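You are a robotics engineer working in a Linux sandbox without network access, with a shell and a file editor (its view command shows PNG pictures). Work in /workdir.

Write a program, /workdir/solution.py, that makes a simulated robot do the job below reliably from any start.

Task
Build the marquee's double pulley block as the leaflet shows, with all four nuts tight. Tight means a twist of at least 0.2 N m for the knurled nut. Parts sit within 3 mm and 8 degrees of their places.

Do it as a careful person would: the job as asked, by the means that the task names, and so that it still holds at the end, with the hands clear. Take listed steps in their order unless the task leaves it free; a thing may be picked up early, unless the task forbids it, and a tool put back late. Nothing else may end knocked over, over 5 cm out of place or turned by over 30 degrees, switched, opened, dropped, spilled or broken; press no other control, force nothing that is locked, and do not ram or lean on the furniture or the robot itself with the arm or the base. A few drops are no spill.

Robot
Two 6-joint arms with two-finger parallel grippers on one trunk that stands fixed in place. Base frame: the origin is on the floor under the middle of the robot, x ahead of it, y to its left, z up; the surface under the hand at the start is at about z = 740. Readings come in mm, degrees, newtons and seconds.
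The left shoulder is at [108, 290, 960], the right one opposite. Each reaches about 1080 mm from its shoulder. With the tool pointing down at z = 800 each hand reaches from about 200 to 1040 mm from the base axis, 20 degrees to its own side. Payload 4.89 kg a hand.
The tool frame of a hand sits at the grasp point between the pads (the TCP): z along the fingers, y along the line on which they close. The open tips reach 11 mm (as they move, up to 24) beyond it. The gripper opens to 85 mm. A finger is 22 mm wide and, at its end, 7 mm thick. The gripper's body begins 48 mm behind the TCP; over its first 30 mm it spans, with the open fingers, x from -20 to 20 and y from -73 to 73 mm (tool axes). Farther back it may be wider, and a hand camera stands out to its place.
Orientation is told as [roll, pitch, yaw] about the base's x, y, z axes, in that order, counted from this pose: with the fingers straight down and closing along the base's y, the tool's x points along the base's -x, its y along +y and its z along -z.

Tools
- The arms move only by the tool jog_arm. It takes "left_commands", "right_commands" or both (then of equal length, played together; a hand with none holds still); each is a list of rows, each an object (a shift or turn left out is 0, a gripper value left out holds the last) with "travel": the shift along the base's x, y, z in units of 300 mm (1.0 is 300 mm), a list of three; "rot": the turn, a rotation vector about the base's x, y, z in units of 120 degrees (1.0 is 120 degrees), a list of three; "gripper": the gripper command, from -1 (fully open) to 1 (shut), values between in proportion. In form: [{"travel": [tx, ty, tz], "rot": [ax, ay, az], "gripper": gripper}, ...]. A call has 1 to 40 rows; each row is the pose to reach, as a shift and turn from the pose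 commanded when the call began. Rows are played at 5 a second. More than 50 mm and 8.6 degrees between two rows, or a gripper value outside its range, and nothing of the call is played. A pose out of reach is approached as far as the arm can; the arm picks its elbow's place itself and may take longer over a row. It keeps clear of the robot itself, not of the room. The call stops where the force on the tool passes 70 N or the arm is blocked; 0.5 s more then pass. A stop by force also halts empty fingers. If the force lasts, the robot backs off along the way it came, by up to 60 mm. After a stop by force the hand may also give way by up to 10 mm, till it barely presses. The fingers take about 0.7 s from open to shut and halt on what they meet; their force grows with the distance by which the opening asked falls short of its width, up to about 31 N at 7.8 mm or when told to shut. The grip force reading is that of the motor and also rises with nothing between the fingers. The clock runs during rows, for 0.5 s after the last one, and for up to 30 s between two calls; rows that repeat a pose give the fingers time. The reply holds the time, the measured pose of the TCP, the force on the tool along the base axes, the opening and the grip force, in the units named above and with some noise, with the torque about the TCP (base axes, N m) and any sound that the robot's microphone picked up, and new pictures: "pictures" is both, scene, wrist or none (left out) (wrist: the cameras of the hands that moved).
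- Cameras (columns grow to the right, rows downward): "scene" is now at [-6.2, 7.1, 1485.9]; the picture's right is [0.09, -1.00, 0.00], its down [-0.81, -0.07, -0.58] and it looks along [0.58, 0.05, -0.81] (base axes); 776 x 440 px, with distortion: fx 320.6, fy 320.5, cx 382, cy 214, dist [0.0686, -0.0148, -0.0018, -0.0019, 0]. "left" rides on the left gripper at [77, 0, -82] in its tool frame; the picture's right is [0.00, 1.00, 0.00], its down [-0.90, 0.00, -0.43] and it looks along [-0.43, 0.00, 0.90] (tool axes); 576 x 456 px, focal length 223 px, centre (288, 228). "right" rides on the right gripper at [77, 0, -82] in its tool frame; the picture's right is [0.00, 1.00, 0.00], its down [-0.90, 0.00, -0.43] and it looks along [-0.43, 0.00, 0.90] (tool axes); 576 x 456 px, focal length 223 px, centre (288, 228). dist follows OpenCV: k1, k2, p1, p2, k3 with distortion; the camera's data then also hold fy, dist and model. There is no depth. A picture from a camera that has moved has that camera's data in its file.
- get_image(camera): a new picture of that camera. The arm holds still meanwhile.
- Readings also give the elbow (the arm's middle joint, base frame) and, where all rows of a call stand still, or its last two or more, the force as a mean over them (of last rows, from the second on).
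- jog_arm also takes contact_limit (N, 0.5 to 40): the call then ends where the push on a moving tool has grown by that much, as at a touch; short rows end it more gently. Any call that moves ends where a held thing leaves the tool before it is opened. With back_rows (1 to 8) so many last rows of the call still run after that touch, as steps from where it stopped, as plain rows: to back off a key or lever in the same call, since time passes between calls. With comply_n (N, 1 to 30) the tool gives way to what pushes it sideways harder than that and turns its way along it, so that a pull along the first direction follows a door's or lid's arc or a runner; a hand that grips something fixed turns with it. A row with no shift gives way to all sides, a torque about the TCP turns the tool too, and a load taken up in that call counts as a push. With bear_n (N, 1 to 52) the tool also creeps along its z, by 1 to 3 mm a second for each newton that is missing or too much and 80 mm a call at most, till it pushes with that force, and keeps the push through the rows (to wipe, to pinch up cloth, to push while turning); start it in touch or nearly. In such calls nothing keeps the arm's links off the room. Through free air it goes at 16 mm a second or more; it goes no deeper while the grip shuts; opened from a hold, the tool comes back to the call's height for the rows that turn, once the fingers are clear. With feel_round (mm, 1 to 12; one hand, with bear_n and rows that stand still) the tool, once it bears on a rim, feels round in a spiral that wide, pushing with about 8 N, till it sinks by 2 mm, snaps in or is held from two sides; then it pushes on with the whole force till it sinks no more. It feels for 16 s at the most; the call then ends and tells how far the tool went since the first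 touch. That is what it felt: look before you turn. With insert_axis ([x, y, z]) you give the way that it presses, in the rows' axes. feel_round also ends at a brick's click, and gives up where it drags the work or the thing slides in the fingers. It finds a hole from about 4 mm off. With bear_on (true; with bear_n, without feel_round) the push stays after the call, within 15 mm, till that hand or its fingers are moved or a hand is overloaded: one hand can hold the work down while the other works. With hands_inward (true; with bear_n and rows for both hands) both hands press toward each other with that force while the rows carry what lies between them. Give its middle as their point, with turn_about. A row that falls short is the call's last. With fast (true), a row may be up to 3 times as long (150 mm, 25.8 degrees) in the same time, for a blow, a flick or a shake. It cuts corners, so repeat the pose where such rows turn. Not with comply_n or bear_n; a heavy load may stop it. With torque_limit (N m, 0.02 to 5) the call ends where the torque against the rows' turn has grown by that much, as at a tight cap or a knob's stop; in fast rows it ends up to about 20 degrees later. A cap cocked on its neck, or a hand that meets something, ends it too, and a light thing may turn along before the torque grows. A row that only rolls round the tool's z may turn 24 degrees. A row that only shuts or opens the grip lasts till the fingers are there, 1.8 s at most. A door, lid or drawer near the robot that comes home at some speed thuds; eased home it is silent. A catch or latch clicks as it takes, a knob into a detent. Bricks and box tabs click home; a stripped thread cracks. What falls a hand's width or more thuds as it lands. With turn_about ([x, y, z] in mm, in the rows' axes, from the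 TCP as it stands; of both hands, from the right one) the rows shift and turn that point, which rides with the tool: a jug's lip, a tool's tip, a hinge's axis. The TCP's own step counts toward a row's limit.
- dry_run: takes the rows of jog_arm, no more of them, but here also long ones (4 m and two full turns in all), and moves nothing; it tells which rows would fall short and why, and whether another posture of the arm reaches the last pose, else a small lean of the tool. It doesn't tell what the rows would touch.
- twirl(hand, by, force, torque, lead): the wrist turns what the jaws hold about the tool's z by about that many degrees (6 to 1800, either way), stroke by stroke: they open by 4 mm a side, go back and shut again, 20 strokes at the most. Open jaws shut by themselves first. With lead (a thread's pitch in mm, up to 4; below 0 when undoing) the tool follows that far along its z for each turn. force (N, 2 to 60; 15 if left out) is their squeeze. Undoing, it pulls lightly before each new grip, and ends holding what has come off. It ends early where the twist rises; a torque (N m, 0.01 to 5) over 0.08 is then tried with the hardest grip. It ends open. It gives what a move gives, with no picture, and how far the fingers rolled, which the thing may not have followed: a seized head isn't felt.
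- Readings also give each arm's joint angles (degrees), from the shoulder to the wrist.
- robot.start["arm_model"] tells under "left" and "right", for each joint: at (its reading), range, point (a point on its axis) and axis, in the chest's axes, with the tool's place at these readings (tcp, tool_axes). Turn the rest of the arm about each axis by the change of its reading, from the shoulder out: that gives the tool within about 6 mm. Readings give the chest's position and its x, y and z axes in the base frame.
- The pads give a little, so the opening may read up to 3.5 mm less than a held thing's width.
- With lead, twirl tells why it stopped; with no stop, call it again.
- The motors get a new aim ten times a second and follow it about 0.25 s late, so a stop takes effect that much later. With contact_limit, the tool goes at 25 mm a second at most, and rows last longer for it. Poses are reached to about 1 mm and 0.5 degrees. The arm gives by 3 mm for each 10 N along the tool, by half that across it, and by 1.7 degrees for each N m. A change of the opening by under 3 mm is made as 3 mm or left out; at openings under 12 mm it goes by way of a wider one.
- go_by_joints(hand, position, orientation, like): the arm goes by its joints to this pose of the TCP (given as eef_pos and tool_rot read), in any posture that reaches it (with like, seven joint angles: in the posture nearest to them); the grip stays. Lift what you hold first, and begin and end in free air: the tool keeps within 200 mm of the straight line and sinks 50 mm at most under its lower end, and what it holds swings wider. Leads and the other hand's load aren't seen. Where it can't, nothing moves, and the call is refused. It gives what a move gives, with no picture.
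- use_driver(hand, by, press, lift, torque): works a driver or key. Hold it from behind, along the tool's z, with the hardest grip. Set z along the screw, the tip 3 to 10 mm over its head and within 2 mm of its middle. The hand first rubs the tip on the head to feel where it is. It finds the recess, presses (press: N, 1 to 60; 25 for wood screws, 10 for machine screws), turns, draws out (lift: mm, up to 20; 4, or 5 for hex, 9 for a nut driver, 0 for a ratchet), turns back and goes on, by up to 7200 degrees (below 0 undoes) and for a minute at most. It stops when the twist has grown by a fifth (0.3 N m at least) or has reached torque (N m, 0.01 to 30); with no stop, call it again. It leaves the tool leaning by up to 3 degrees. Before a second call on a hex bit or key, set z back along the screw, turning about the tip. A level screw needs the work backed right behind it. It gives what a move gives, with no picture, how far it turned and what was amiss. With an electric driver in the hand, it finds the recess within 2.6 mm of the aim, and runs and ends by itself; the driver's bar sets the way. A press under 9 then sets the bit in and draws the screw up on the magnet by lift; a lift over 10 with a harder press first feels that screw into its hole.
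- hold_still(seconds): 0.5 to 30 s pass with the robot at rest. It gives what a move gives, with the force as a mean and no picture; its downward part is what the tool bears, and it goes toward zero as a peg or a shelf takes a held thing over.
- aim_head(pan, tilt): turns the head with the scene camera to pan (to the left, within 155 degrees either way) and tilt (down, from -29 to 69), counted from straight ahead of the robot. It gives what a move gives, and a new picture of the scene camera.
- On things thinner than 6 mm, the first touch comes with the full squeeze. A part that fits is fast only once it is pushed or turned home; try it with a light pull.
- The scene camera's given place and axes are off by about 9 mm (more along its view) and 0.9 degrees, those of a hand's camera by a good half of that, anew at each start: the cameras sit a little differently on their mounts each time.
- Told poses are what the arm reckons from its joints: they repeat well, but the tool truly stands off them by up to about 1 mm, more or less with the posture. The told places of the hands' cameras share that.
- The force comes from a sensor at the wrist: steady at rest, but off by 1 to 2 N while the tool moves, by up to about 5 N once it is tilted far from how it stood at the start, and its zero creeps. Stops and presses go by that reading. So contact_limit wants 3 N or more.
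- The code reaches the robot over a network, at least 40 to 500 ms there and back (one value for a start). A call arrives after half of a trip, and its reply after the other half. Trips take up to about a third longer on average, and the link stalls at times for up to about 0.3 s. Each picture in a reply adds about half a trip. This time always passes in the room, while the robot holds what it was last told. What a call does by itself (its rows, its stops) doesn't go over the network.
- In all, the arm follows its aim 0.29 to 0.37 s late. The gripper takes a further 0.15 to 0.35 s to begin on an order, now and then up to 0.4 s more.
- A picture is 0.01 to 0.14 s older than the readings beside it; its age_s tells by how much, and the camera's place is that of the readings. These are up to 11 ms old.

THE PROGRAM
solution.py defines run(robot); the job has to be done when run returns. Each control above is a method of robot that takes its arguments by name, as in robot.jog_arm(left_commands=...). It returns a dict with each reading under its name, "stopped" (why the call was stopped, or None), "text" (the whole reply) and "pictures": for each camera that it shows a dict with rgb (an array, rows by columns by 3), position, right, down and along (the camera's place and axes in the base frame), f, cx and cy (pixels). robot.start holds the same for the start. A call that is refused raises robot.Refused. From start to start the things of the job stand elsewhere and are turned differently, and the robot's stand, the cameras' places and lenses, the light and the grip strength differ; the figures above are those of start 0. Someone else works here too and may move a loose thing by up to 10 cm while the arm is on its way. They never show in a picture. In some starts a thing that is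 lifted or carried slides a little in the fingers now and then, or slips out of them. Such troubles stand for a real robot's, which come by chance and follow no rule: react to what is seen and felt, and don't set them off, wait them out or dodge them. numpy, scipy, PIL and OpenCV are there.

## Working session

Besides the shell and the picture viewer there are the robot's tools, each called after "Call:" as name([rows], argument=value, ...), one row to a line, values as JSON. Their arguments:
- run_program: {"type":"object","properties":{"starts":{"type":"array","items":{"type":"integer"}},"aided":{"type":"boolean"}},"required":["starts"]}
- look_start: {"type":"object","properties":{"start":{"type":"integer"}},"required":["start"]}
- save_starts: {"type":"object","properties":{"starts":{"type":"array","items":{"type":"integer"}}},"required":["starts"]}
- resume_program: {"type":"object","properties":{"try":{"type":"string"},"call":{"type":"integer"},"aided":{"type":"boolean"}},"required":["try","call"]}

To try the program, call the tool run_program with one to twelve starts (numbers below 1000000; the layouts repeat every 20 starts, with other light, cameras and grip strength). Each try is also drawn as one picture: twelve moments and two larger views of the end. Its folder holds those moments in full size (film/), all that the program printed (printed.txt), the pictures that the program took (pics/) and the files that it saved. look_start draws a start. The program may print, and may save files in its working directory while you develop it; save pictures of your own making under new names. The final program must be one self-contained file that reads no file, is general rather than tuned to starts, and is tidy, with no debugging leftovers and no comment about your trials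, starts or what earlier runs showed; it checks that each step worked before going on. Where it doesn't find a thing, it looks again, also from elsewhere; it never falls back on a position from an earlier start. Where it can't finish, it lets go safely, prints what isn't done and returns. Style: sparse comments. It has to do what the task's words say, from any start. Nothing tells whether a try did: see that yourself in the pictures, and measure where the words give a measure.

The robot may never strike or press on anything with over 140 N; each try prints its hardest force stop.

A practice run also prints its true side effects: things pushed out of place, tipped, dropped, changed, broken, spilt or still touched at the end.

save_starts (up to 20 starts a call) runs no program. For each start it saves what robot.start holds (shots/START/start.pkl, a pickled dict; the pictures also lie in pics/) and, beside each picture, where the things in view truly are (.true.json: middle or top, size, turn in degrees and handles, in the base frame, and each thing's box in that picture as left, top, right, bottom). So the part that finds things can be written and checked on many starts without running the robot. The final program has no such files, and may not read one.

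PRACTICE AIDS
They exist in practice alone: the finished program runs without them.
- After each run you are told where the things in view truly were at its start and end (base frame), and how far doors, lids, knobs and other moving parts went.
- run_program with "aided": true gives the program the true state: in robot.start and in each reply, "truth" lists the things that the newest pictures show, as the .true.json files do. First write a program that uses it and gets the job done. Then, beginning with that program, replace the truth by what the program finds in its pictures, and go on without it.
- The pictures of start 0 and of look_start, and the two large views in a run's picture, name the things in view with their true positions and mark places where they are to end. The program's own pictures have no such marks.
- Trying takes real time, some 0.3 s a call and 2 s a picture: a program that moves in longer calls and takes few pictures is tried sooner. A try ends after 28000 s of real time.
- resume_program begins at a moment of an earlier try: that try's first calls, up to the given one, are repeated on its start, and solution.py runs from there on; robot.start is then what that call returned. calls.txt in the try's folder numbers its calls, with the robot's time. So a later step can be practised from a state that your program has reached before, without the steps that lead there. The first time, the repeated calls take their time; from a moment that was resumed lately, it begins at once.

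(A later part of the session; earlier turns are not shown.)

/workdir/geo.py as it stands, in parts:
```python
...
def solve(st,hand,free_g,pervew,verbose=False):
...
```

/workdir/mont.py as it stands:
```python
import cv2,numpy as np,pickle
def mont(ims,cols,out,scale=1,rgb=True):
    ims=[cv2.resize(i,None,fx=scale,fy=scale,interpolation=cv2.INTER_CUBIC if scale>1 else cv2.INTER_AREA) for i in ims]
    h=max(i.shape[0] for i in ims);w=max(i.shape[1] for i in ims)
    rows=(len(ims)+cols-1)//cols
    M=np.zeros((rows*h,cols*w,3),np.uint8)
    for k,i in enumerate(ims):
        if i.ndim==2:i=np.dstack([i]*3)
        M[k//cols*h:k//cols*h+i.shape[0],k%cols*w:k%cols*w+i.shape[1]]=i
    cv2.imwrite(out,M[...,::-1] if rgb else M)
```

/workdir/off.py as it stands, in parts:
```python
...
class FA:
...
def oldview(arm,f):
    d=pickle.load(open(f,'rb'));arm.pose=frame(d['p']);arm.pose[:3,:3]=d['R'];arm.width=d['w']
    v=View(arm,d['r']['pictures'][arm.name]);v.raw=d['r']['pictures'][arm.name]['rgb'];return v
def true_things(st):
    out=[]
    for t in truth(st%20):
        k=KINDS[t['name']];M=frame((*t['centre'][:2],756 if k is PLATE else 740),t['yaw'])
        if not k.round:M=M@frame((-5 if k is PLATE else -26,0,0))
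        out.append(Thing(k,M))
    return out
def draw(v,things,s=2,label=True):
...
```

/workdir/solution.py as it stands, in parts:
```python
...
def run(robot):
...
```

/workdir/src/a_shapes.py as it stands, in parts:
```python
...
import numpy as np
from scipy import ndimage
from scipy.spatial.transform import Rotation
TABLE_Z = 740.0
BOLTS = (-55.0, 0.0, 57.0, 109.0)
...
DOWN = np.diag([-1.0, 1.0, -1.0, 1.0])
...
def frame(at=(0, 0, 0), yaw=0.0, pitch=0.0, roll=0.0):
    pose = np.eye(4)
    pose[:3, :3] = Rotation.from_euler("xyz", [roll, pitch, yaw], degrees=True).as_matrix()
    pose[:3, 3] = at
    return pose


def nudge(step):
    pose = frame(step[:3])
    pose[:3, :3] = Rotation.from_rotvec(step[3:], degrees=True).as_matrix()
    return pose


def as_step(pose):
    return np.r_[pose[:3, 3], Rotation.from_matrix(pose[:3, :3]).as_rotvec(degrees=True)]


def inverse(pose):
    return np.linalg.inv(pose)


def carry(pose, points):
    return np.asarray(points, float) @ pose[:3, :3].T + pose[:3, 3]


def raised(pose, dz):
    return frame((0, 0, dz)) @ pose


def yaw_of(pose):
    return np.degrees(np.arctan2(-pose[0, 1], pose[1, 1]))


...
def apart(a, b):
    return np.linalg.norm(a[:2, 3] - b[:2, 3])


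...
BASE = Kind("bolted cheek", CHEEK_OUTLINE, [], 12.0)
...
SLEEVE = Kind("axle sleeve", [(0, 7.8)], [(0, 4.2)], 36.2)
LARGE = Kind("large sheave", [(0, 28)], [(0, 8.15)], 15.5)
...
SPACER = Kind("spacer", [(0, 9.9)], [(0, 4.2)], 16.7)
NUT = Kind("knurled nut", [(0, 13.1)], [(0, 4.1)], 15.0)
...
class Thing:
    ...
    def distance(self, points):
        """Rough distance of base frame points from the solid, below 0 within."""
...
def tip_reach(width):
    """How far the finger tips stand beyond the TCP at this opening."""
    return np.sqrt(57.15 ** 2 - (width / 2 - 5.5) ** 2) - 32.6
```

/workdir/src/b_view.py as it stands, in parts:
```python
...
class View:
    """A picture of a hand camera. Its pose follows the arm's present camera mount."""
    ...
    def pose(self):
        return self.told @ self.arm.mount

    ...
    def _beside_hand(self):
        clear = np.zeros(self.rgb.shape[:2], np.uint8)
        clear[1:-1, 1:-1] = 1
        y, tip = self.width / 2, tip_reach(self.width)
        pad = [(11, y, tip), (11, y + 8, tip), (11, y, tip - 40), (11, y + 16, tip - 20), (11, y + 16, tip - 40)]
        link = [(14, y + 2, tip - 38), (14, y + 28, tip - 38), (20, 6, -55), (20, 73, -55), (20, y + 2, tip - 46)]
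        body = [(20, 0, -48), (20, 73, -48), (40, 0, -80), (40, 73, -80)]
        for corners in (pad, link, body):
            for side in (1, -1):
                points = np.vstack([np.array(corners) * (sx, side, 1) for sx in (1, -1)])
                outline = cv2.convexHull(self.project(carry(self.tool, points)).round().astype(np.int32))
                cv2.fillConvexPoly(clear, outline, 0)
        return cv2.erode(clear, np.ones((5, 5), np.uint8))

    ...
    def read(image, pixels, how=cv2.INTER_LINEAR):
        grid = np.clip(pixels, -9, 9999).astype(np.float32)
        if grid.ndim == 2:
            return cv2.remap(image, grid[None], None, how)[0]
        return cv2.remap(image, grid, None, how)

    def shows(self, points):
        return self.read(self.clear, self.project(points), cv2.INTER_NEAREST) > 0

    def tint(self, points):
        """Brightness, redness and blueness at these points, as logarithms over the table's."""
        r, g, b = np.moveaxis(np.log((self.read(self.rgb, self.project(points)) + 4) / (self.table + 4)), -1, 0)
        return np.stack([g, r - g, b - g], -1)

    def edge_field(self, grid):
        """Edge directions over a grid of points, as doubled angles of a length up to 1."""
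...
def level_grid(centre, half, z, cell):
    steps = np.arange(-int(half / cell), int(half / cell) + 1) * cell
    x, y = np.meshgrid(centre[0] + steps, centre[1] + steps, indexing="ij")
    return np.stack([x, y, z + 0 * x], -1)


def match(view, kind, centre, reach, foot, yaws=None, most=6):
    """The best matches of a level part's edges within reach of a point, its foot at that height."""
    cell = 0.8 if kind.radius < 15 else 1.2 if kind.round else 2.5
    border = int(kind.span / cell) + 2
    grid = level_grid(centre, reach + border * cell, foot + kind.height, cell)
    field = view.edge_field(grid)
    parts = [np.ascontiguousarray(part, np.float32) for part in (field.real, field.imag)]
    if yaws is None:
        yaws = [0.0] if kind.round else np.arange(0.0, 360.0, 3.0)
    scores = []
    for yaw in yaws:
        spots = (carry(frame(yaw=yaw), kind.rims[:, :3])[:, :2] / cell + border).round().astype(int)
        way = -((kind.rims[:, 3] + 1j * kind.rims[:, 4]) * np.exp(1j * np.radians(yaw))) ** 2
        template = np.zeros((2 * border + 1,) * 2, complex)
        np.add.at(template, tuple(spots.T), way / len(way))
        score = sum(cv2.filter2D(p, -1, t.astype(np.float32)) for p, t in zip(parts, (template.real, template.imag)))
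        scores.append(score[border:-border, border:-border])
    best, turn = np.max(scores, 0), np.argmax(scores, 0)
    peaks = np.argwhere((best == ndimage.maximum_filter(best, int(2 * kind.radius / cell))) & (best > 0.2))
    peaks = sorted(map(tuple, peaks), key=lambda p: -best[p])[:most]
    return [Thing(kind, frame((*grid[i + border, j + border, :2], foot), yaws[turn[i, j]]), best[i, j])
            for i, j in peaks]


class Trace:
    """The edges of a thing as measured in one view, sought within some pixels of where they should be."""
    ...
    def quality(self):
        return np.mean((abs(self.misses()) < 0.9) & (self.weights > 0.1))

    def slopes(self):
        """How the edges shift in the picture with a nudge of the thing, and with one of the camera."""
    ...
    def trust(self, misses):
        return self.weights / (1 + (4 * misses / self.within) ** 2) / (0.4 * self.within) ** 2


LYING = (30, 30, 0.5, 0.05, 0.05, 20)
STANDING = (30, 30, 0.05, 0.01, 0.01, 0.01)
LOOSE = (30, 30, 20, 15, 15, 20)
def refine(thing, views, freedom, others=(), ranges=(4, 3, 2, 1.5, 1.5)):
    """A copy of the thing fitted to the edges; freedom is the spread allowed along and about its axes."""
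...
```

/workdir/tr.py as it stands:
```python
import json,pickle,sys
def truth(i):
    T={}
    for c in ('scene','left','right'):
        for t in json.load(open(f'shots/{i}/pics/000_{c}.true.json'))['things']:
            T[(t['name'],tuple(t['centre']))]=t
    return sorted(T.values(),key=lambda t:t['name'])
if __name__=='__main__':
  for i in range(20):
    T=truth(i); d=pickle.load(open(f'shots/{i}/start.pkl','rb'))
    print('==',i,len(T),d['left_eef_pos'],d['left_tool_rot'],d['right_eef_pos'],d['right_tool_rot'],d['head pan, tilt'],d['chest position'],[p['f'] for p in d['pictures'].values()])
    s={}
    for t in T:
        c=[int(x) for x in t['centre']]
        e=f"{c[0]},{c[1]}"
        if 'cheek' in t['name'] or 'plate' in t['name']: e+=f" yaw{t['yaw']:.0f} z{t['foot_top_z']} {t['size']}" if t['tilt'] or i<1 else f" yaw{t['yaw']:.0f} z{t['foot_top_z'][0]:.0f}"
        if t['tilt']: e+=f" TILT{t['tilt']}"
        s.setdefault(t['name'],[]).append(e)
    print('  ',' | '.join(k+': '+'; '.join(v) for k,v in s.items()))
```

View /workdir/pics/a.png

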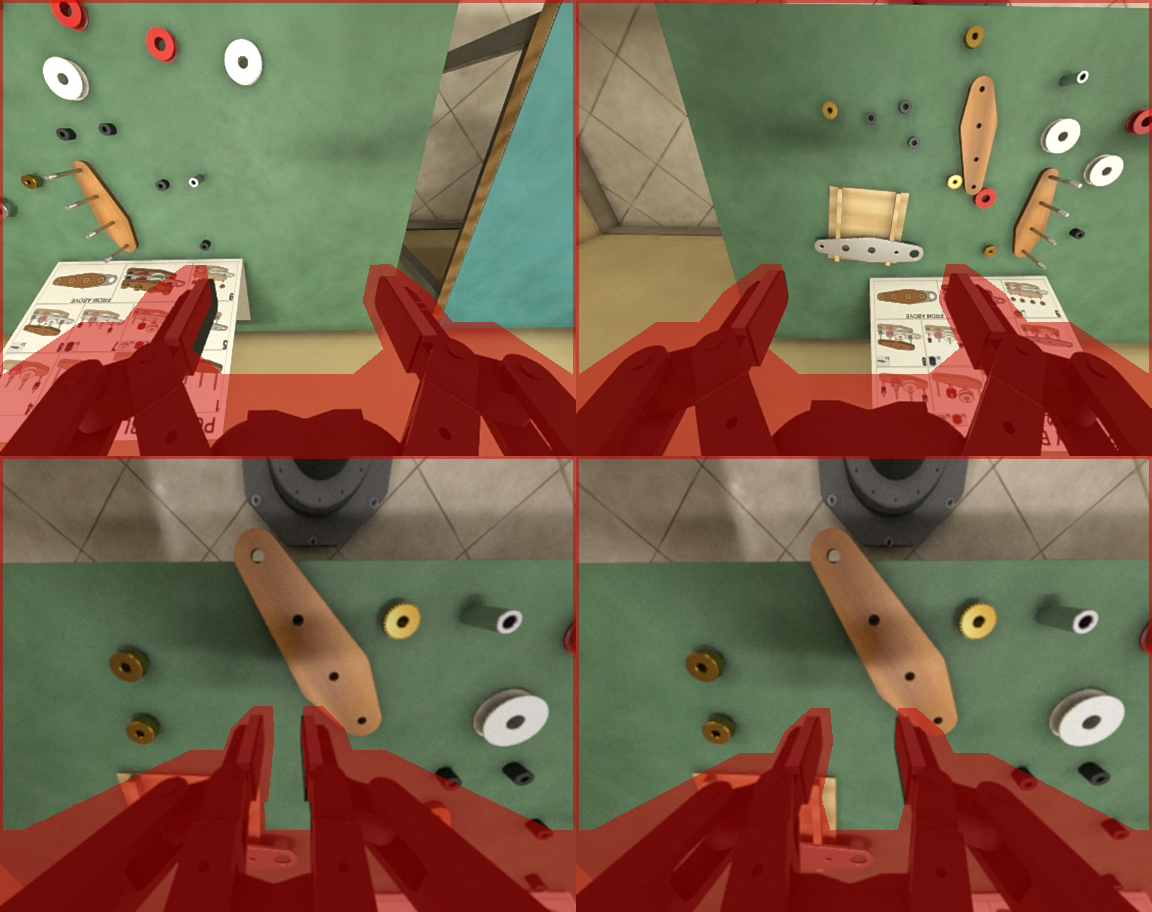

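```bash
cd /workdir; cat > src/c_find.py <<'E'
# ---------------------------------------------------------------- finding things

def coloured_like(view, thing):
    points = carry(thing.pose, thing.kind.face())
    points = points[view.shows(points)]
    if len(points) < 6:
        return False
    bright, red, blue = view.tint(points).T
    grey = (red > 0.08) & (red < 0.45) & (blue > -0.02)
    wood = (red > 0.42) & (red < 0.85) & (blue > -0.45) & (blue < 0.1)
    fits = {SLEEVE: grey & (bright > -0.4), SPACER: grey & (bright < -0.08), LARGE: grey & (bright > -0.15),
            SMALL: (red > 0.62) & (blue > -0.1), PLATE: grey, BASE: wood, CHEEK: wood,
            NUT: (red > 0.12) & (red < 0.8) & (blue < -0.3 + 1.6 * np.maximum(bright, 0))}
    return fits[thing.kind].mean() > 0.65


def has_hole(view, ring):
    face = np.median(view.tint(carry(ring.pose, ring.kind.face())), 0)
    change = view.tint(carry(ring.pose, [[0, 0, ring.kind.height]]))[0] - face
    return change[0] < -0.3 or change[1] < -0.1


def covers(view, thing, ring):
    """Whether the ring's middle shows where the other thing does."""
    top, eye = carry(ring.pose, (0, 0, ring.kind.height)), view.pose[:3, 3]
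    ray = top + np.arange(-60.0, 100.0, 1.5)[:, None] * (eye - top) / np.linalg.norm(eye - top)
    return thing.distance(ray).min() < 0.5


def seek(view, kind, centre, reach, foot, yaws=None, most=6):
    """The parts of one kind that a view shows near a point, best first."""
    found = []
    for rough in match(view, kind, centre, reach, foot, yaws, most):
        if rough.score < (0.5 if kind.round else 0.35) or not coloured_like(view, rough):
            continue
        if kind.round:
            thing = refine(rough, [view], STANDING, ranges=(2, 1.5, 1.5))
            good = has_hole(view, thing) and thing.score > 0.3 and thing.score + rough.score > 1.3
        else:
            thing = refine(rough, [view], (30, 30, 8, 0.5, 0.5, 20) if kind is BASE else LOOSE,
                           ranges=(6, 4, 3, 2, 1.5, 1.5))
            good = thing.score > 0.7 and thing.share > 0.5
        if good:
            thing.score = (thing.score + rough.score) / 2 if kind.round else thing.score
            found.append(thing)
    return sorted(found, key=lambda t: -t.score)


def spot_all(view, table):
    eye = view.pose[:3, 3]
    reach = 1.15 * (eye[2] - table)
    centre = eye[:2] + 0.6 * reach * view.pose[:2, 2]
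    found = [t for kind in (BASE, CHEEK, PLATE) + RINGS
             for t in seek(view, kind, centre, reach, table + 10 * (kind is PLATE), most=14 if kind.round else 4)]
    kept = []
    for thing in sorted(found, key=lambda t: -t.score - 0.01 * t.kind.radius - (not t.kind.round)):
        if not any(covers(view, other, thing) for other in kept):
            kept.append(thing)
    return kept


def gather(sightings, within):
    """Groups (view, thing) pairs that are of the same part."""
    groups = []
    for view, thing in sorted(sightings, key=lambda s: -s[1].score):
        near = [g for g in groups if g[0][1].kind is thing.kind and apart(g[0][1].pose, thing.pose) < within]
        if near:
            min(near, key=lambda g: apart(g[0][1].pose, thing.pose)).append((view, thing))
        else:
            groups.append([(view, thing)])
    return groups


def calibrate(arm, views):
    """Fits the camera's mount, the table's height and the parts' places to all the views at once."""
    sightings = [(view, thing) for view in views for thing in spot_all(view, arm.table)]
    groups = [g for g in gather(sightings, 24) if len(g) > 1]
    things = [Thing(g[0][1].kind, g[0][1].pose.copy()) for g in groups]
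    traces = [[Trace(view, seen, 1.5) for view, seen in g] for g in groups]
    for thing, own in zip(things, traces):
        for trace in own:
            trace.thing = thing
    size = 7 + 6 * len(things)
    for within in (60, 30, 12, 6, 3, 2, 1.5, 1.5, 1.5):
        if within <= 3:
            traces = [[Trace(t.view, t.thing, within) for t in own] for own in traces]
        lhs, rhs = np.eye(size) * 1e-2, np.zeros(size)

        def add(columns, slopes, misses, weights):
            lhs[np.ix_(columns, columns)] += (slopes.T * weights) @ slopes
            rhs[columns] += (slopes.T * weights) @ misses

        add(np.arange(7), np.eye(7), -np.r_[as_step(arm.mount), arm.table - TABLE_Z], [0.04] * 3 + [2] * 3 + [0.1])
        for i, (thing, own) in enumerate(zip(things, traces)):
            at = 7 + 6 * i
            for trace in own:
                misses = trace.misses()
                add(np.r_[at:at + 6, 0:6], np.hstack(trace.slopes()), misses, 0.2 * trace.trust(misses))
            if thing.kind.round or thing.kind is BASE:
                add([at + 2, 6], np.array([[1.0, -1.0]]), [arm.table - thing.pose[2, 3]], 10.0)
                add(np.r_[at + 3:at + 6], np.eye(3), [-np.degrees(thing.pose[2, 1]), np.degrees(thing.pose[2, 0]), 0],
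                    [400, 400, 1e4 * thing.kind.round])
        step = np.linalg.solve(lhs, rhs)
        arm.mount, arm.table = arm.mount @ nudge(step[:6]), arm.table + step[6]
        for thing, change in zip(things, step[7:].reshape(-1, 6)):
            thing.pose = thing.pose @ nudge(change)
    for thing, own in zip(things, traces):
        thing.score = sum(trace.quality() > 0.7 for trace in own)
    return [thing for thing in things if thing.score >= 2]


E
python3 - <<'E'
import re
s=open('src/b_view.py').read()
s=s.replace("""(11, y + 16, tip - 20), (11, y + 16, tip - 40)]""","""(8, y + 14, tip - 20), (8, y + 14, tip - 40)]""")
s=s.replace("""link = [(14, y + 2, tip - 38), (14, y + 28, tip - 38), (20, 6, -55), (20, 73, -55), (20, y + 2, tip - 46)]""","""link = [(14, y + 2, tip - 38), (14, y + 28, tip - 46), (20, 8, -64), (14, 73, -55), (20, y + 2, tip - 46)]""")
s=s.replace("""body = [(20, 0, -48), (20, 73, -48), (40, 0, -80), (40, 73, -80)]""","""body = [(10, 0, -48), (10, 73, -48), (40, 0, -80), (40, 73, -80)]""")
open('src/b_view.py','w').write(s)
E
cat > t2.py <<'E'
from off import *
import time
ims=[]
for st in(0,1,4,6,15,17):
    T=true_things(st);allf=[]
    for n in('left','right'):
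      for tags in ('s0 s1 s2 s3 c0 c1 c3 c4','s0 s1 s2 s3 c0 c1 c3 c5')[:1+(st in(0,17))]:
        a=FA(n);a.table=740.;t0=time.time()
        V=[oldview(a,f'runs/004_start{st}/x_{n}_{t}.pkl') for t in tags.split()]
        F=calibrate(a,V);allf+=F
        print(st,n,as_step(a.mount),round(a.table,2),len(F),round(time.time()-t0,1),'extra',[(f.kind.name,f.pose[:3,3].round(),int(f.score)) for f in F if not any(t.kind is f.kind and apart(t.pose,f.pose)<3 for t in T)])
      if st in(6,15):ims.append(draw(V[2],F,1))
    print('missing',[(t.kind.name,t.pose[:2,3]) for t in T if not any(t.kind is f.kind and apart(t.pose,f.pose)<3 for f in allf)])
mont(ims,2,'pics/a.png')
E
time python3 t2.py
```

```text
0 left [-3.69 -3.41 -1.95  0.14 -0.16  0.88] 739.87 11 26.9 extra []
0 left [-3.68 -3.43 -1.92  0.13 -0.16  0.88] 739.83 11 27.2 extra []
0 right [ 3.74 -0.32  3.92  0.32 -0.19  0.14] 738.96 7 25.8 extra [('knurled nut', array([ 392., -229.,  739.]), 2)]
0 right [ 3.57 -0.23  4.38  0.38 -0.16  0.15] 738.6 7 25.5 extra [('knurled nut', array([ 392., -229.,  739.]), 2)]
missing [('axle sleeve', array([354.,  55.])), ('drilled cheek', array([403.55, -53.46])), ('knurled nut', array([357.,  -6.]))]
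1 left [-3.16 -0.51 -9.41 -0.03 -0.05  0.25] 739.58 11 27.3 extra [('knurled nut', array([ 575., -134.,  740.]), 3), ('drilled cheek', array([672.,  46., 740.]), 2)]
1 right [-1.55 -0.41 -1.49  0.07 -0.23 -0.85] 739.77 11 24.7 extra [('knurled nut', array([ 574., -134.,  740.]), 6)]
missing [('axle sleeve', array([407.,  19.]))]
4 left [ 3.97 -3.41  0.71 -0.3   0.16  0.13] 739.33 14 25.9 extra [('knurled nut', array([ 357., -105.,  739.]), 2)]
4 right [ 2.05  3.97 -6.94 -0.32  0.39 -0.17] 740.15 8 24.8 extra [('knurled nut', array([ 357., -105.,  740.]), 3)]
missing [('axle sleeve', array([761., 219.]))]
6 left [ 4.42 -0.06  6.95  0.14 -0.02  0.28] 740.17 14 26.6 extra [('knurled nut', array([ 488., -127.,  740.]), 6), ('drilled cheek', array([529., -45., 740.]), 2)]
6 right [ 6.24 -3.42 -1.01  0.3   0.05  0.49] 739.95 8 25.6 extra [('knurled nut', array([ 489., -126.,  740.]), 5)]
missing [('axle sleeve', array([341., -54.]))]
15 left [ 2.15  1.88 -3.21 -0.12  0.21 -0.36] 739.69 13 26.5 extra [('knurled nut', array([597.,  60., 740.]), 6)]
15 right [-2.8  -7.25 -5.61 -0.14 -0.03  0.17] 739.73 8 24.2 extra []
missing [('spacer', array([ 557., -208.]))]
17 left [ 2.15 -4.01  3.2  -0.17 -0.3  -0.5 ] 739.08 11 27.5 extra []
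17 left [ 2.17 -3.78  2.59 -0.17 -0.3  -0.5 ] 739.69 11 26.0 extra []
17 right [-2.88  5.41  5.31  0.4  -0.48 -0.39] 739.63 7 24.9 extra []
17 right [-2.85  4.66  6.43  0.36 -0.49 -0.39] 738.36 7 25.3 extra []
missing [('axle sleeve', array([413., -73.])), ('knurled nut', array([394., -31.]))]
real	6m55.031s
user	6m52.938s
sys	0m3.952s
```

```bash
cd /workdir; cat > t3.py <<'E'
from off import *
import cProfile,pstats
a=FA('left');a.table=740.
v=oldview(a,'runs/004_start6/x_left_s2.pkl')
cProfile.run('F=spot_all(v,740.)','/tmp/p');pstats.Stats('/tmp/p').sort_stats('tottime').print_stats(8)
print([(f.kind.name,round(float(f.score),2)) for f in F])
E
python3 t3.py | tail -18
```

```text
         76066 function calls in 4.230 seconds

   Ordered by: internal time
   List reduced from 218 to 8 due to restriction <8>

   ncalls  tottime  percall  cumtime  percall filename:lineno(function)
      730    3.321    0.005    3.321    0.005 {filter2D}
      894    0.181    0.000    0.181    0.000 {method 'reduce' of 'numpy.ufunc' objects}
      334    0.118    0.000    0.190    0.001 <string>:183(project)
       47    0.106    0.002    0.106    0.002 {method 'argmax' of 'numpy.ndarray' objects}
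     1162    0.080    0.000    0.080    0.000 <string>:38(carry)
       32    0.070    0.002    0.070    0.002 {built-in method scipy.ndimage._nd_image.min_or_max_filter1d}
      404    0.043    0.000    3.384    0.008 {built-in method builtins.sum}
        8    0.040    0.005    0.408    0.051 <string>:216(edge_field)


[('large sheave', 0.96), ('small sheave', 0.99), ('small sheave', 0.99), ('knurled nut', 0.96), ('knurled nut', 0.94), ('axle sleeve', 0.97), ('spacer', 0.93), ('spacer', 0.92), ('axle sleeve', 0.93), ('spacer', 0.9), ('spacer', 0.84), ('knurled nut', 0.75)]
```

```bash
cd /workdir; python3 - <<'E'
s=open('src/b_view.py').read()
a=s.index("    cell = 0.8 if");b=s.index("    best, turn =")
s=s[:a]+'''    cell = 0.8 if kind.radius < 15 else 1.2 if kind.round else 3.0
    border = int(kind.span / cell) + 2
    grid = level_grid(centre, reach + border * cell, foot + kind.height, cell)
    size = (fft.next_fast_len(len(grid)),) * 2
    spectrum = fft.fft2(view.edge_field(grid).astype(np.complex64), size)
    if yaws is None:
        yaws = [0.0] if kind.round else np.arange(0.0, 360.0, 4.0)
    scores = []
    for yaw in yaws:
        spots = (carry(frame(yaw=yaw), kind.rims[:, :3])[:, :2] / cell).round().astype(int)
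        ways = -((kind.rims[:, 3] + 1j * kind.rims[:, 4]) * np.exp(1j * np.radians(yaw))) ** 2
        template = np.zeros(size, np.complex64)
        np.add.at(template, tuple(spots.T), ways / len(ways))
        score = fft.ifft2(spectrum * fft.fft2(template).conj()).real
        scores.append(score[border:len(grid) - border, border:len(grid) - border])
'''+s[b:]
open('src/b_view.py','w').write(s)
s=open('src/a_shapes.py').read().replace("from scipy import ndimage","from scipy import fft, ndimage");open('src/a_shapes.py','w').write(s)
s=open('src/c_find.py').read()
s=s.replace("-t.score - 0.01 * t.kind.radius - (not t.kind.round))","-t.score - 0.01 * t.kind.radius - (not t.kind.round) - (t.kind is BASE))")
s=s.replace("size = 7 + 6 * len(things)\n","first = 7 + 3 * len(views)\n    size = first + 6 * len(things)\n    shifts = np.zeros(3 * len(views))\n")
s=s.replace("[0.04] * 3 + [2] * 3 + [0.1])\n","[0.04] * 3 + [2] * 4)\n        add(np.r_[7:first], np.eye(len(shifts)), -shifts, 16.0)\n")
s=s.replace("at = 7 + 6 * i","at = first + 6 * i")
s=s.replace("""                misses = trace.misses()
                add(np.r_[at:at + 6, 0:6], np.hstack(trace.slopes()), misses, 0.2 * trace.trust(misses))
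""","""                misses, (by_thing, by_camera) = trace.misses(), trace.slopes()
                j = 7 + 3 * views.index(trace.view)
                add(np.r_[at:at + 6, 0:6, j:j + 3], np.c_[by_thing, by_camera, by_camera[:, :3]], misses,
                    0.2 * trace.trust(misses))
""")
s=s.replace("""        for thing, change in zip(things, step[7:].reshape(-1, 6)):""","""        shifts += step[7:first]
        for view, change in zip(views, step[7:first].reshape(-1, 3)):
            view.told = view.told @ frame(change)
        for thing, change in zip(things, step[first:].reshape(-1, 6)):""")
open('src/c_find.py','w').write(s)
E
cat > src/d_arm.py <<'E'
# ---------------------------------------------------------------- arms

class Arm:
    def __init__(self, robot, name):
        self.robot, self.name = robot, name
        self.side = 1 if name == "left" else -1
        self.mount, self.table = np.eye(4), TABLE_Z
        self.note(robot.start)

    def note(self, reply):
        roll, pitch, yaw = reply[self.name + "_tool_rot"]
        self.pose = frame(reply[self.name + "_eef_pos"], yaw, pitch, roll) @ DOWN
        self.force = np.array(reply[self.name + "_contact_force"], float)
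        self.moment = np.array(reply[self.name + "_moment"], float)
        self.width = reply[self.name + "_grip_width"]
        self.stopped = reply["stopped"]
        return reply

    def go(self, *poses, width=None, stride=45.0, rest=0, **options):
        """Moves in straight lines through the poses, then stands for rest rows. Gives the last reply."""
        path, last = [], self.pose
        for pose in poses:
            shift = pose[:3, 3] - last[:3, 3]
            turn = as_step(pose @ inverse(last))[3:]
            count = max(1, int(np.ceil(max(np.linalg.norm(shift) / stride, np.linalg.norm(turn) / 7.8))))
            for part in np.arange(1, count + 1) / count:
                between = nudge(np.r_[0, 0, 0, part * turn]) @ last
                between[:3, 3] = last[:3, 3] + part * shift
                path.append(between)
            last = pose
        path += [last] * (rest if poses else max(rest, 1))
        while True:
            piece, path = (path, []) if len(path) <= 40 else (path[:32], path[32:])
            rows = [{"travel": ((pose - self.pose)[:3, 3] / 300).tolist(),
                     "rot": (as_step(pose @ inverse(self.pose))[3:] / 120).tolist()} for pose in piece]
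            if width is not None:
                rows[0]["gripper"] = float(np.clip(1 - width / 42.5, -1, 1))
            given = {key: value for key, value in options.items() if key != "pictures" or not path}
            reply = self.note(self.robot.jog_arm(**{self.name + "_commands": rows}, **given))
            if self.stopped or not path:
                return reply

    def look(self, *poses, **options):
        if poses:
            self.go(*poses, rest=2, **options)
        return View(self, self.robot.get_image(camera=self.name)["pictures"][self.name])


E
cat > rec.py <<'E'
# dev only: logs every call of the robot
import pickle,time,numpy as np
LOG=open('log.txt','a',buffering=1)
np.set_printoptions(suppress=True,precision=2,linewidth=200)
def log(*a):print(*[round(float(x),2) if isinstance(x,(float,np.floating)) else x for x in a],file=LOG)
class Rec:
    def __init__(s,robot,n=0):
        s._r=robot;s.start=robot.start;s.Refused=robot.Refused;s.n=n;s.t0=time.time();s.f=open('calls.pkl','wb')
    def __getattr__(s,name):
        def call(**kw):
            s.n+=1
            r=getattr(s._r,name)(**kw)
            d={k:v for k,v in r.items() if k!='pictures'}
            pickle.dump((s.n,name,kw,d),s.f);s.f.flush()
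            if name=='get_image':log(f'  #{s.n} pic',kw['camera']);return r
            h='left' if 'left_commands' in kw or kw.get('hand')=='left' else 'right'
            rows=kw.get(h+'_commands');o={k:v for k,v in kw.items() if 'commands' not in k}
            extra=[l for l in r['text'].split('\n') if not l.startswith(('time','left_','right_','chest','head','left joints','right joints','truth'))]
            log(f"  #{s.n} {r.get('time')}s/{time.time()-s.t0:.0f} {name[:5]} {h[0]}",len(rows) if rows else '',np.array(rows[-1].get('travel',[0,0,0]))*300 if rows else '',o or '','->',r[h+'_eef_pos'],r[h+'_tool_rot'],'F',r[h+'_contact_force'],'M',r[h+'_moment'],'w',r[h+'_grip_width'],r[h+'_gripper_force'],r['stopped'] or '',extra or '')
            return r
        return call
E
cat > solution.py <<'E'
import sys,glob,pickle
sys.path.insert(0,'/workdir')
exec(''.join(open(f).read() for f in sorted(glob.glob('/workdir/src/[a-d]*.py'))))
from rec import *
def save(v,tag):
    pickle.dump(dict(rgb=v.rgb.astype(np.uint8),tool=v.tool,told=v.told,mount=v.arm.mount,width=v.width),open(tag+'.pkl','wb'))
def run(robot):
    robot=Rec(robot)
    L=Arm(robot,'left');R=Arm(robot,'right')
    R.go(frame((400,-520,1020))@DOWN)
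    V=[L.look(frame(p,*a)@DOWN) for p,a in(((580,380,930),(0,)),((580,120,930),(0,)),((500,120,885),(-80,0,20)),((340,120,930),(0,)),((500,160,885),(80,0,20)),((340,380,930),(0,)))]
    F=calibrate(L,V);log(as_step(L.mount),L.table,[(f.kind.name,f.pose[:3,3]) for f in F])
    base=[f for f in F if f.kind is BASE][0]
    # finger tips against the table
    L.go(frame((400,280,800))@DOWN)
    for w in (85,60,40,24):
        L.go(frame((400,280,L.table+tip_reach(w)+25))@DOWN,width=w,rest=3)
        L.go(frame((400,280,L.table+tip_reach(w)+4))@DOWN,rest=2)
        for k in range(4):
            L.go(raised(L.pose,-2),rest=2);log('tip',w,L.pose[2,3]-L.table-tip_reach(L.width),L.force[2])
        L.go(raised(L.pose,25))
    L.go(raised(L.pose,100))
    for kind,bolt in((SLEEVE,1),(SPACER,0),(LARGE,1),(NUT,3)):
        t=min([f for f in F if f.kind is kind],key=lambda f:np.hypot(f.pose[0,3]-450,f.pose[1,3]-200))
        w=2*kind.radius
        v=L.look(frame((*t.pose[:2,3],880))@DOWN,width=w+14)
        t=seek(v,kind,t.pose[:2,3],120,L.table)[0:]and min(seek(v,kind,t.pose[:2,3],120,L.table),key=lambda f:apart(f.pose,t.pose))
        log(kind.name,t.pose[:3,3],t.score)
        g=frame((*t.pose[:2,3],L.table+tip_reach(w)+max(2.5,kind.height-16)))@DOWN
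        L.go(raised(g,40));v2=L.look(g,stride=15)
        t2=refine(t,[v2],STANDING);t3=refine(t,[v2],(30,30,5,.01,.01,.01));t4=refine(t,[v,v2],(30,30,5,.01,.01,.01))
        log('near',t2.pose[:3,3],t2.score,t3.pose[:3,3],t4.pose[:3,3])
        grip=inverse(L.pose)@t2.pose;log('grip',grip[:3,3])
        L.go(width=0);L.go(raised(L.pose,100),stride=25,rest=2)
        def above(h,off=0):return frame(carry(base.pose,(BOLTS[bolt],0,77+h))+(0,off,0))@inverse(grip)
        L.go(above(25))
        for off in (0,.5,1,1.5,2.2):
            for k in range(2 if off==0 else 1):
                v=L.look(above(4,off),stride=10)
                h=refine(Thing(kind,v.tool@grip),[v],STANDING);h3=refine(Thing(kind,v.tool@grip),[v],(30,30,5,.01,.01,.01));grip=inverse(v.tool)@h.pose
                base=refine(base,[v],LYING,[h])
                log('off',off,'grip',grip[:3,3],h.score,(inverse(v.tool)@h3.pose)[:3,3],'base',base.pose[:3,3],yaw_of(base.pose),base.score,base.share,'rel',h.pose[:3,3]-carry(base.pose,(BOLTS[bolt],0,77)))
            if kind is LARGE:L.go(raised(L.pose,-29),rest=1)
            L.go(raised(L.pose,-7),stride=1.5,rest=2);f=L.force[2]
            if f<3:L.go(raised(L.pose,-3),stride=1.5,rest=2)
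            if L.force[2]<3:L.go(raised(L.pose,-3),stride=1.5,rest=2)
            L.go(raised(L.pose,14+29*(kind is LARGE)),stride=5)
        v=L.look(above(4),stride=10);base=refine(base,[v],LYING,[h]);L.go(above(4))
        if kind is NUT:
            L.go(raised(L.pose,-15),stride=1,contact_limit=3)
            for k in range(2):
                r=L.note(robot.twirl(hand='left',by=360,force=15,torque=0.3,lead=1.25));log(r['text']);L.look()
        else:
            L.go(raised(L.pose,-66),stride=5,contact_limit=5);L.go(raised(L.pose,-6),stride=1,contact_limit=3)
        L.go(width=w+10);L.go(raised(L.pose,100))
E
```

```text
(no output)
```

Call:
run_program(starts=[9])

```text
start 9: the program ran to its end; ended at 413 s after 225 calls; force stops 0; side effects: none; picture: runs/005_start9/film.png
truly, at the start (base frame, mm): bolted cheek middle [604.0, 166.0, 779.0], turned 118.0 degrees; axle sleeve middle [643.0, 309.0, 758.0], turned -138.0 degrees; axle sleeve middle [287.0, 164.0, 758.0], turned 91.0 degrees; large sheave middle [506.0, -50.0, 748.0], turned 45.0 degrees; small sheave middle [386.0, 101.0, 748.0], turned 16.0 degrees; spacer middle [566.0, 371.0, 748.0], turned -101.0 degrees; spacer middle [488.0, 181.0, 748.0], turned -4.0 degrees; large sheave middle [472.0, 341.0, 748.0], turned 154.0 degrees; small sheave middle [486.0, 245.0, 748.0], turned 30.0 degrees; spacer middle [386.0, 362.0, 748.0], turned -36.0 degrees; spacer middle [364.0, 19.0, 748.0], turned -72.0 degrees; eye plate middle [610.0, -228.0, 758.0], turned -85.0 degrees; drilled cheek middle [350.0, -320.0, 746.0], turned 66.0 degrees; knurled nut middle [484.0, 82.0, 747.0], turned 100.0 degrees; knurled nut middle [533.0, -418.0, 747.0], turned 85.0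 degrees; knurled nut middle [316.0, 30.0, 747.0], turned -74.0 degrees
truly, at the end (base frame, mm): bolted cheek middle [599.0, 171.0, 779.0], turned 115.0 degrees; axle sleeve middle [643.0, 309.0, 758.0], turned -138.0 degrees; axle sleeve middle [610.0, 148.0, 770.0], turned 88.0 degrees; large sheave middle [506.0, -50.0, 748.0], turned 45.0 degrees; small sheave middle [386.0, 101.0, 748.0], turned 16.0 degrees; spacer middle [566.0, 371.0, 748.0], turned -101.0 degrees; spacer middle [633.0, 98.0, 760.0], turned -14.0 degrees; large sheave middle [611.0, 148.0, 760.0], turned 144.0 degrees; small sheave middle [486.0, 245.0, 748.0], turned 30.0 degrees; spacer middle [386.0, 362.0, 748.0], turned -36.0 degrees; spacer middle [364.0, 19.0, 748.0], turned -72.0 degrees; eye plate middle [610.0, -228.0, 758.0], turned -85.0 degrees; drilled cheek middle [350.0, -320.0, 746.0], turned 66.0 degrees; knurled nut middle [564.0, 246.0, 815.0], turned 101.0 degrees; knurled nut middle [533.0, -418.0, 747.0], turned 85.0 degrees; knurled nut middle [316.0, 30.0, 747.0], turned -74.0 degrees
```

```bash
cd /workdir; d=$(ls -d runs/*start9 | tail -1); grep -v '^  #' $d/log.txt | cut -c1-220 | head -70; sed -n '/^axle sleeve/,/^spacer/p' $d/log.txt | grep -v 'pic left\|^off' | cut -c1-260
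```

```text
[ 3.14  0.64  6.37 -0.03 -0.39  0.5 ] 740.31 [('small sheave', array([486.62, 245.96, 740.29])), ('small sheave', array([386.3 , 101.14, 740.21])), ('knurled nut', array([316.7 ,  31.06, 740.21])), ('bolted cheek', array
tip 85 1.96 0.8
tip 85 0.26 1.1
tip 85 -0.05 5.7
tip 85 -0.15 10.0
tip 60 2.03 0.5
tip 60 0.23 0.3
tip 60 -0.25 4.3
tip 60 -0.26 8.7
tip 40 1.97 0.1
tip 40 -0.13 0.1
tip 40 -0.43 4.6
tip 40 -0.53 12.4
tip 24 1.83 0.0
tip 24 -0.07 0.7
tip 24 -0.47 5.6
tip 24 -0.54 12.7
axle sleeve [287.43 164.36 740.31] 0.99
near [287.26 164.04 740.32] 0.8 [285.03 164.3  742.89] [287.52 164.35 740.02]
grip [ 0.14 -0.41 44.59]
off 0 grip [-0.    0.62 44.58] 0.7 [ 2.89  0.59 41.34] base [616.9  144.05 740.07] 118.14 0.98 0.9 rel [-0.12  0.73  3.95]
off 0 grip [-0.02  0.71 44.58] 0.73 [ 2.87  0.57 41.39] base [616.61 144.   740.01] 118.17 0.94 0.91 rel [-0.31 -0.13  4.22]
off 0.5 grip [ 0.03  0.79 44.57] 0.75 [ 2.53  0.7  41.77] base [616.69 144.04 739.74] 118.16 0.94 0.91 rel [0.06 0.91 3.79]
off 1 grip [ 0.04  0.64 44.57] 0.7 [ 2.81  0.55 41.48] base [616.78 144.08 739.69] 118.18 0.95 0.9 rel [-0.24  0.53  3.74]
off 1.5 grip [ 0.08  0.67 44.56] 0.73 [ 2.83  0.63 41.44] base [616.89 144.98 739.82] 118.31 0.94 0.91 rel [-0.07  0.57  4.71]
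off 2.2 grip [ 0.1   0.7  44.56] 0.72 [ 2.77  0.67 41.54] base [616.7  144.87 739.72] 118.28 0.95 0.91 rel [-0.69  2.7   4.61]
spacer [488.77 181.36 740.31] 0.91
near [489.   181.15 740.32] 0.82 [487.96 181.23 741.52] [488.43 181.26 741.01]
grip [-0.25  0.65 26.98]
off 0 grip [ 0.03  0.4  26.98] 0.82 [ 1.24  0.41 25.47] base [617.12 144.86 739.46] 118.35 0.87 0.83 rel [-0.55 -0.94  4.77]
off 0 grip [-0.24  0.36 26.97] 0.84 [ 1.08  0.39 25.36] base [616.9  144.95 739.45] 118.32 0.87 0.83 rel [ 0.71 -0.27  3.77]
off 0.5 grip [-0.21  0.39 26.97] 0.8 [ 1.01  0.4  25.48] base [616.95 144.63 739.65] 118.37 0.86 0.84 rel [-0.4   1.15  4.27]
off 1 grip [-0.2   0.36 26.96] 0.77 [ 1.2   0.42 25.22] base [616.86 145.26 739.59] 118.45 0.88 0.84 rel [-0.19  0.26  4.73]
off 1.5 grip [-0.19  0.38 26.96] 0.82 [ 1.11  0.38 25.4 ] base [617.13 145.85 739.6 ] 118.63 0.86 0.84 rel [0.08 0.2  4.42]
off 2.2 grip [-0.2   0.34 26.96] 0.77 [ 1.11  0.36 25.33] base [616.91 145.94 739.56] 118.64 0.87 0.84 rel [0.27 2.1  4.15]
large sheave [471.71 341.76 740.31] 0.97
near [471.6  341.72 740.32] 0.87 [471.46 341.74 740.49] [471.58 341.75 740.39]
grip [ 0.7   0.32 21.88]
off 0 grip [ 0.92  0.59 21.89] 0.88 [ 0.74  0.58 22.12] base [617.09 145.98 739.67] 118.83 0.94 0.59 rel [-0.28  0.67  4.14]
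off 0 grip [ 0.67  0.54 21.89] 0.88 [ 0.63  0.54 21.92] base [617.36 145.82 739.92] 118.82 0.92 0.59 rel [-0.32 -0.05  3.8 ]
off 0.5 grip [ 0.8   0.41 21.89] 0.85 [ 0.67  0.4  22.09] base [617.16 145.8  739.93] 118.79 0.94 0.59 rel [-0.2   0.07  4.37]
off 1 grip [ 0.94  0.48 21.9 ] 0.85 [ 0.76  0.47 22.14] base [616.92 145.87 740.07] 118.78 0.94 0.59 rel [0.03 1.35 3.84]
off 1.5 grip [ 0.91  0.49 21.9 ] 0.83 [ 0.76  0.46 22.13] base [616.97 145.99 739.89] 118.78 0.94 0.59 rel [0.33 1.8  3.81]
off 2.2 grip [ 0.74  0.41 21.9 ] 0.9 [ 0.61  0.39 22.08] base [617.12 145.84 739.85] 118.79 0.94 0.59 rel [0.13 2.4  3.84]
knurled nut [483.95  83.22 740.31] 0.93
near [484.13  83.19 740.32] 0.78 [482.79  83.06 741.95] [483.47  83.12 741.17]
grip [ 0.47 -0.55 26.78]
off 0 grip [ 0.56  0.32 26.78] 0.73 [ 0.94  0.34 26.3 ] base [617.31 145.52 740.21] 118.64 0.8 0.72 rel [-0.59  0.9   4.12]
off 0 grip [ 0.57  0.27 26.77] 0.73 [ 1.    0.31 26.22] base [617.22 145.54 740.11] 118.65 0.8 0.71 rel [ 0.22 -0.22  3.99]
off 0.5 grip [-0.22  0.1  26.78] 0.57 [-2.74  0.26 30.1 ] base [616.11 146.4  740.18] 117.68 0.57 0.73 rel [ 0.73 -1.62  3.98]
off 1 grip [-0.53 -0.09 26.78] 0.67 [-3.76  0.46 30.91] base [613.35 147.68 740.46] 117.07 0.59 0.78 rel [ 1.89 -1.73  4.09]
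off 1.5 grip [-0.14  0.24 26.78] 0.73 [-1.02  0.33 27.93] base [611.45 147.11 741.09] 115.74 0.85 0.78 rel [-1.    0.96  3.42]
off 2.2 grip [-0.08  0.5  26.79] 0.69 [-1.06  0.46 27.99] base [611.43 147.26 741.08] 115.75 0.85 0.83 rel [-0.47  2.88  4.42]
time: 378.8
left_eef_pos: [564.2, 246.0, 842.3]
left_tool_rot: [0.9, -0.2, -0.3]
left_contact_force: [-0.5, -0.3, 0.9]
left_mean force: [-0.32, -0.51, 1.03]
left_moment: [0.08, -0.09, 0.0]
left_grip_width: 38.8
left_gripper_force: 0.1
left_joint angles: [4.9, 19.2, 0.0, 115.8, 135.1, 90.9, 4.6]
left_elbow: [197.8, 400.9, 1361.0]
right_eef_pos: [399.5, -519.6, 1020.0]
right_tool_rot: [0.0, 0.0, -0.1]
right_contact_force: [0.5, 0.4, -0.2]
right_mean force: [0.47, 0.28, -0.32]
right_moment: [-0.05, 0.07, 0.01]
right_grip_width: 85.3
right_gripper_force: 0.1
axle sleeve [287.43 164.36 740.31] 0.99
  #46 78.7s/71 jog_a l 2 [ -0.27  -0.04 -54.98]  -> [287.1, 163.7, 824.9] [0.3, -0.1, -0.3] F [-0.3, -0.1, 0.8] M [0.04, -0.05, 0.0] w 29.3 0.1  
  #47 80.6s/73 jog_a l 5 [  0.33   0.66 -39.88]  -> [287.4, 164.6, 784.9] [-0.2, 0.0, 0.2] F [-0.7, 0.5, 0.6] M [-0.04, -0.1, 0.0] w 29.3 0.2  
near [287.26 164.04 740.32] 0.8 [285.03 164.3  742.89] [287.52 164.35 740.02]
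grip [ 0.14 -0.41 44.59]
  #49 82.6s/75 jog_a l 1 [0. 0. 0.]  -> [287.4, 164.6, 784.9] [-0.2, 0.0, 0.2] F [-0.7, 0.5, 0.5] M [-0.08, -0.1, 0.0] w 16.0 23.0  
  #50 84.8s/77 jog_a l 6 [  0.   0. 100.]  -> [287.6, 164.5, 885.2] [-0.2, 0.0, 0.2] F [-0.1, 0.4, -0.1] M [-0.04, 0.0, -0.01] w 16.0 22.7  
  #51 87.3s/81 jog_a l 8 [329.39 -20.41   1.71]  -> [617.9, 144.3, 887.0] [-0.2, 0.0, 0.2] F [0.3, 0.0, 0.0] M [0.04, 0.04, 0.0] w 16.0 22.9  
  #52 89.3s/83 jog_a l 5 [ -0.92  -0.21 -21.09]  -> [616.8, 144.3, 865.6] [-0.2, 0.0, 0.2] F [0.2, -0.3, 0.5] M [0.06, 0.01, -0.02] w 16.0 22.9  
  #54 91.3s/86 jog_a l 3 [ 0.13 -0.73  0.05]  -> [616.3, 143.3, 865.8] [-0.2, 0.0, 0.2] F [-0.2, -0.2, 0.5] M [0.04, -0.03, 0.0] w 16.0 22.9  
  #56 94.1s/90 jog_a l 7 [ 0.  0. -7.]  -> [616.5, 143.1, 858.6] [-0.2, 0.0, 0.2] F [-0.3, 0.2, 0.7] M [0.01, -0.04, 0.0] w 16.0 23.5  
  #57 95.8s/92 jog_a l 4 [ 0.  0. -3.]  -> [616.6, 143.2, 855.9] [-0.2, 0.0, 0.2] F [0.1, 0.5, 0.7] M [-0.04, 0.02, -0.02] w 16.0 22.7  
  #58 97.5s/94 jog_a l 4 [ 0.  0. -3.]  -> [616.4, 143.1, 852.8] [-0.2, 0.0, 0.2] F [0.5, 0.6, 0.5] M [-0.06, 0.07, 0.0] w 16.0 22.9  
  #59 99.0s/95 jog_a l 3 [ 0.  0. 14.]  -> [616.5, 143.1, 866.9] [-0.2, 0.0, 0.2] F [0.4, 0.3, -0.1] M [-0.02, 0.06, -0.02] w 16.0 22.7  
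  #60 100.6s/97 jog_a l 3 [ 0.11  0.83 -1.32]  -> [616.8, 144.3, 865.1] [-0.2, 0.0, 0.2] F [0.2, 0.6, -0.4] M [-0.07, 0.02, 0.0] w 16.0 22.5  
  #62 103.4s/100 jog_a l 7 [ 0.  0. -7.]  -> [616.5, 144.0, 858.3] [-0.2, 0.0, 0.2] F [-0.1, 0.7, 0.3] M [-0.08, -0.02, -0.01] w 16.0 22.5  
  #63 105.1s/103 jog_a l 4 [ 0.  0. -3.]  -> [616.4, 144.1, 855.1] [-0.2, 0.0, 0.2] F [0.2, 0.4, 0.7] M [-0.03, 0.05, -0.02] w 16.0 23.2  
  #64 106.8s/105 jog_a l 4 [ 0.  0. -3.]  -> [616.5, 144.0, 852.1] [-0.2, 0.0, 0.2] F [-0.3, 0.8, 0.4] M [-0.09, -0.04, 0.0] w 16.0 22.8  
  #65 108.4s/107 jog_a l 3 [ 0.  0. 14.]  -> [616.5, 143.9, 866.3] [-0.2, 0.0, 0.2] F [0.3, 0.1, 0.4] M [0.02, 0.04, -0.01] w 16.0 22.4  
  #66 109.9s/108 jog_a l 3 [ 0.24  0.49 -0.99]  -> [616.6, 144.1, 865.0] [-0.2, 0.0, 0.2] F [0.3, 0.5, 0.2] M [-0.04, 0.05, -0.02] w 16.0 23.0  
  #68 112.8s/112 jog_a l 7 [ 0.  0. -7.]  -> [616.9, 144.8, 858.2] [-0.2, 0.0, 0.2] F [-0.1, 0.2, -0.2] M [-0.03, -0.01, 0.0] w 16.0 22.7  
  #69 114.5s/114 jog_a l 4 [ 0.  0. -3.]  -> [617.0, 144.6, 855.6] [-0.2, 0.0, 0.2] F [-0.2, 0.1, 0.6] M [0.03, -0.04, -0.01] w 16.0 22.9  
  #70 116.2s/116 jog_a l 4 [ 0.  0. -3.]  -> [616.9, 144.7, 852.3] [-0.2, 0.0, 0.2] F [-0.6, 0.3, 0.5] M [-0.01, -0.07, -0.01] w 16.0 23.2  
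  #71 117.8s/118 jog_a l 3 [ 0.  0. 14.]  -> [616.9, 145.0, 866.3] [-0.2, 0.0, 0.2] F [0.0, 0.3, 0.3] M [0.0, 0.01, -0.02] w 16.0 22.8  
  #72 119.3s/120 jog_a l 3 [-0.06  0.07 -1.04]  -> [616.9, 145.0, 866.1] [-0.2, 0.0, 0.2] F [0.0, 0.3, 0.2] M [0.0, 0.02, -0.02] w 16.0 22.8  
  #74 122.1s/124 jog_a l 7 [ 0.  0. -7.]  -> [616.9, 144.6, 858.6] [-0.2, 0.0, 0.2] F [0.2, 0.5, 0.5] M [-0.06, 0.02, -0.02] w 16.0 22.6  
  #75 123.8s/126 jog_a l 4 [ 0.  0. -3.]  -> [616.8, 144.8, 855.7] [-0.2, 0.0, 0.2] F [-0.2, 0.2, 0.7] M [-0.02, -0.05, -0.01] w 16.0 23.4  
  #76 125.5s/128 jog_a l 4 [ 0.  0. -3.]  -> [616.8, 144.7, 852.7] [-0.2, 0.0, 0.2] F [-0.2, 0.0, 0.8] M [0.02, -0.04, 0.01] w 16.0 22.5  
  #77 127.1s/130 jog_a l 3 [ 0.  0. 14.]  -> [617.2, 144.8, 866.2] [-0.2, 0.0, 0.2] F [0.2, 0.6, 0.3] M [-0.04, 0.02, -0.03] w 16.0 22.9  
  #78 128.6s/132 jog_a l 3 [-0.23  1.83 -0.81]  -> [616.1, 147.0, 865.9] [-0.2, 0.0, 0.2] F [-0.1, 0.2, -0.3] M [0.01, -0.03, -0.01] w 16.0 22.5  
  #80 131.4s/136 jog_a l 7 [ 0.  0. -7.]  -> [616.4, 146.9, 862.5] [-0.2, -0.1, 0.2] F [-1.8, 0.7, 10.0] M [0.07, 0.05, -0.01] w 16.0 22.9  
  #81 133.0s/139 jog_a l 3 [ 0.  0. 14.]  -> [616.4, 146.7, 872.2] [-0.2, 0.0, 0.2] F [-0.1, 0.1, 0.1] M [0.01, 0.0, -0.02] w 16.0 22.6  
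  #82 134.5s/141 jog_a l 3 [ 0.39 -2.4  -6.91]  -> [616.9, 144.0, 865.6] [-0.2, 0.0, 0.2] F [0.2, 0.5, 0.8] M [-0.05, 0.01, 0.0] w 16.0 22.7  
  #84 136.1s/143 jog_a l 1 [ 0.07  0.06 -0.3 ]  -> [616.9, 144.0, 865.7] [-0.2, 0.0, 0.2] F [0.0, 0.3, 0.6] M [-0.02, -0.01, 0.01] w 16.0 22.5  
  #85 139.8s/148 jog_a l 14 [  0.   0. -66.] {'contact_limit': 5} -> [616.8, 144.0, 798.9] [-0.2, 0.0, 0.2] F [-0.5, 0.7, 0.2] M [-0.06, -0.07, 0.01] w 16.0 22.9  
  #86 141.6s/150 jog_a l 6 [ 0.  0. -6.] {'contact_limit': 3} -> [616.8, 144.2, 797.0] [-0.2, 0.0, 0.2] F [-0.5, 0.1, 1.6] M [0.0, -0.08, -0.01] w 16.0 22.8 stopped in row 5 (left hand): the force on the tool changed by as much as was asked; the commanded pose
  #87 143.1s/151 jog_a l 1 [0. 0. 0.]  -> [616.8, 144.2, 797.0] [-0.2, 0.0, 0.2] F [-0.7, 0.2, 1.5] M [-0.01, -0.09, 0.0] w 25.6 0.0  
  #88 144.7s/152 jog_a l 3 [  0.   0. 100.]  -> [617.1, 144.0, 897.3] [-0.2, -0.1, 0.2] F [-0.6, 0.4, 0.9] M [-0.04, -0.08, -0.01] w 25.6 0.1  
  #89 146.6s/153 jog_a l 5 [-128.28   37.55  -17.3 ]  -> [488.3, 181.9, 879.9] [0.3, 0.1, -0.3] F [-0.1, -0.3, 1.2] M [0.06, -0.01, -0.01] w 33.6 0.0  
spacer [488.77 181.36 740.31] 0.91
```

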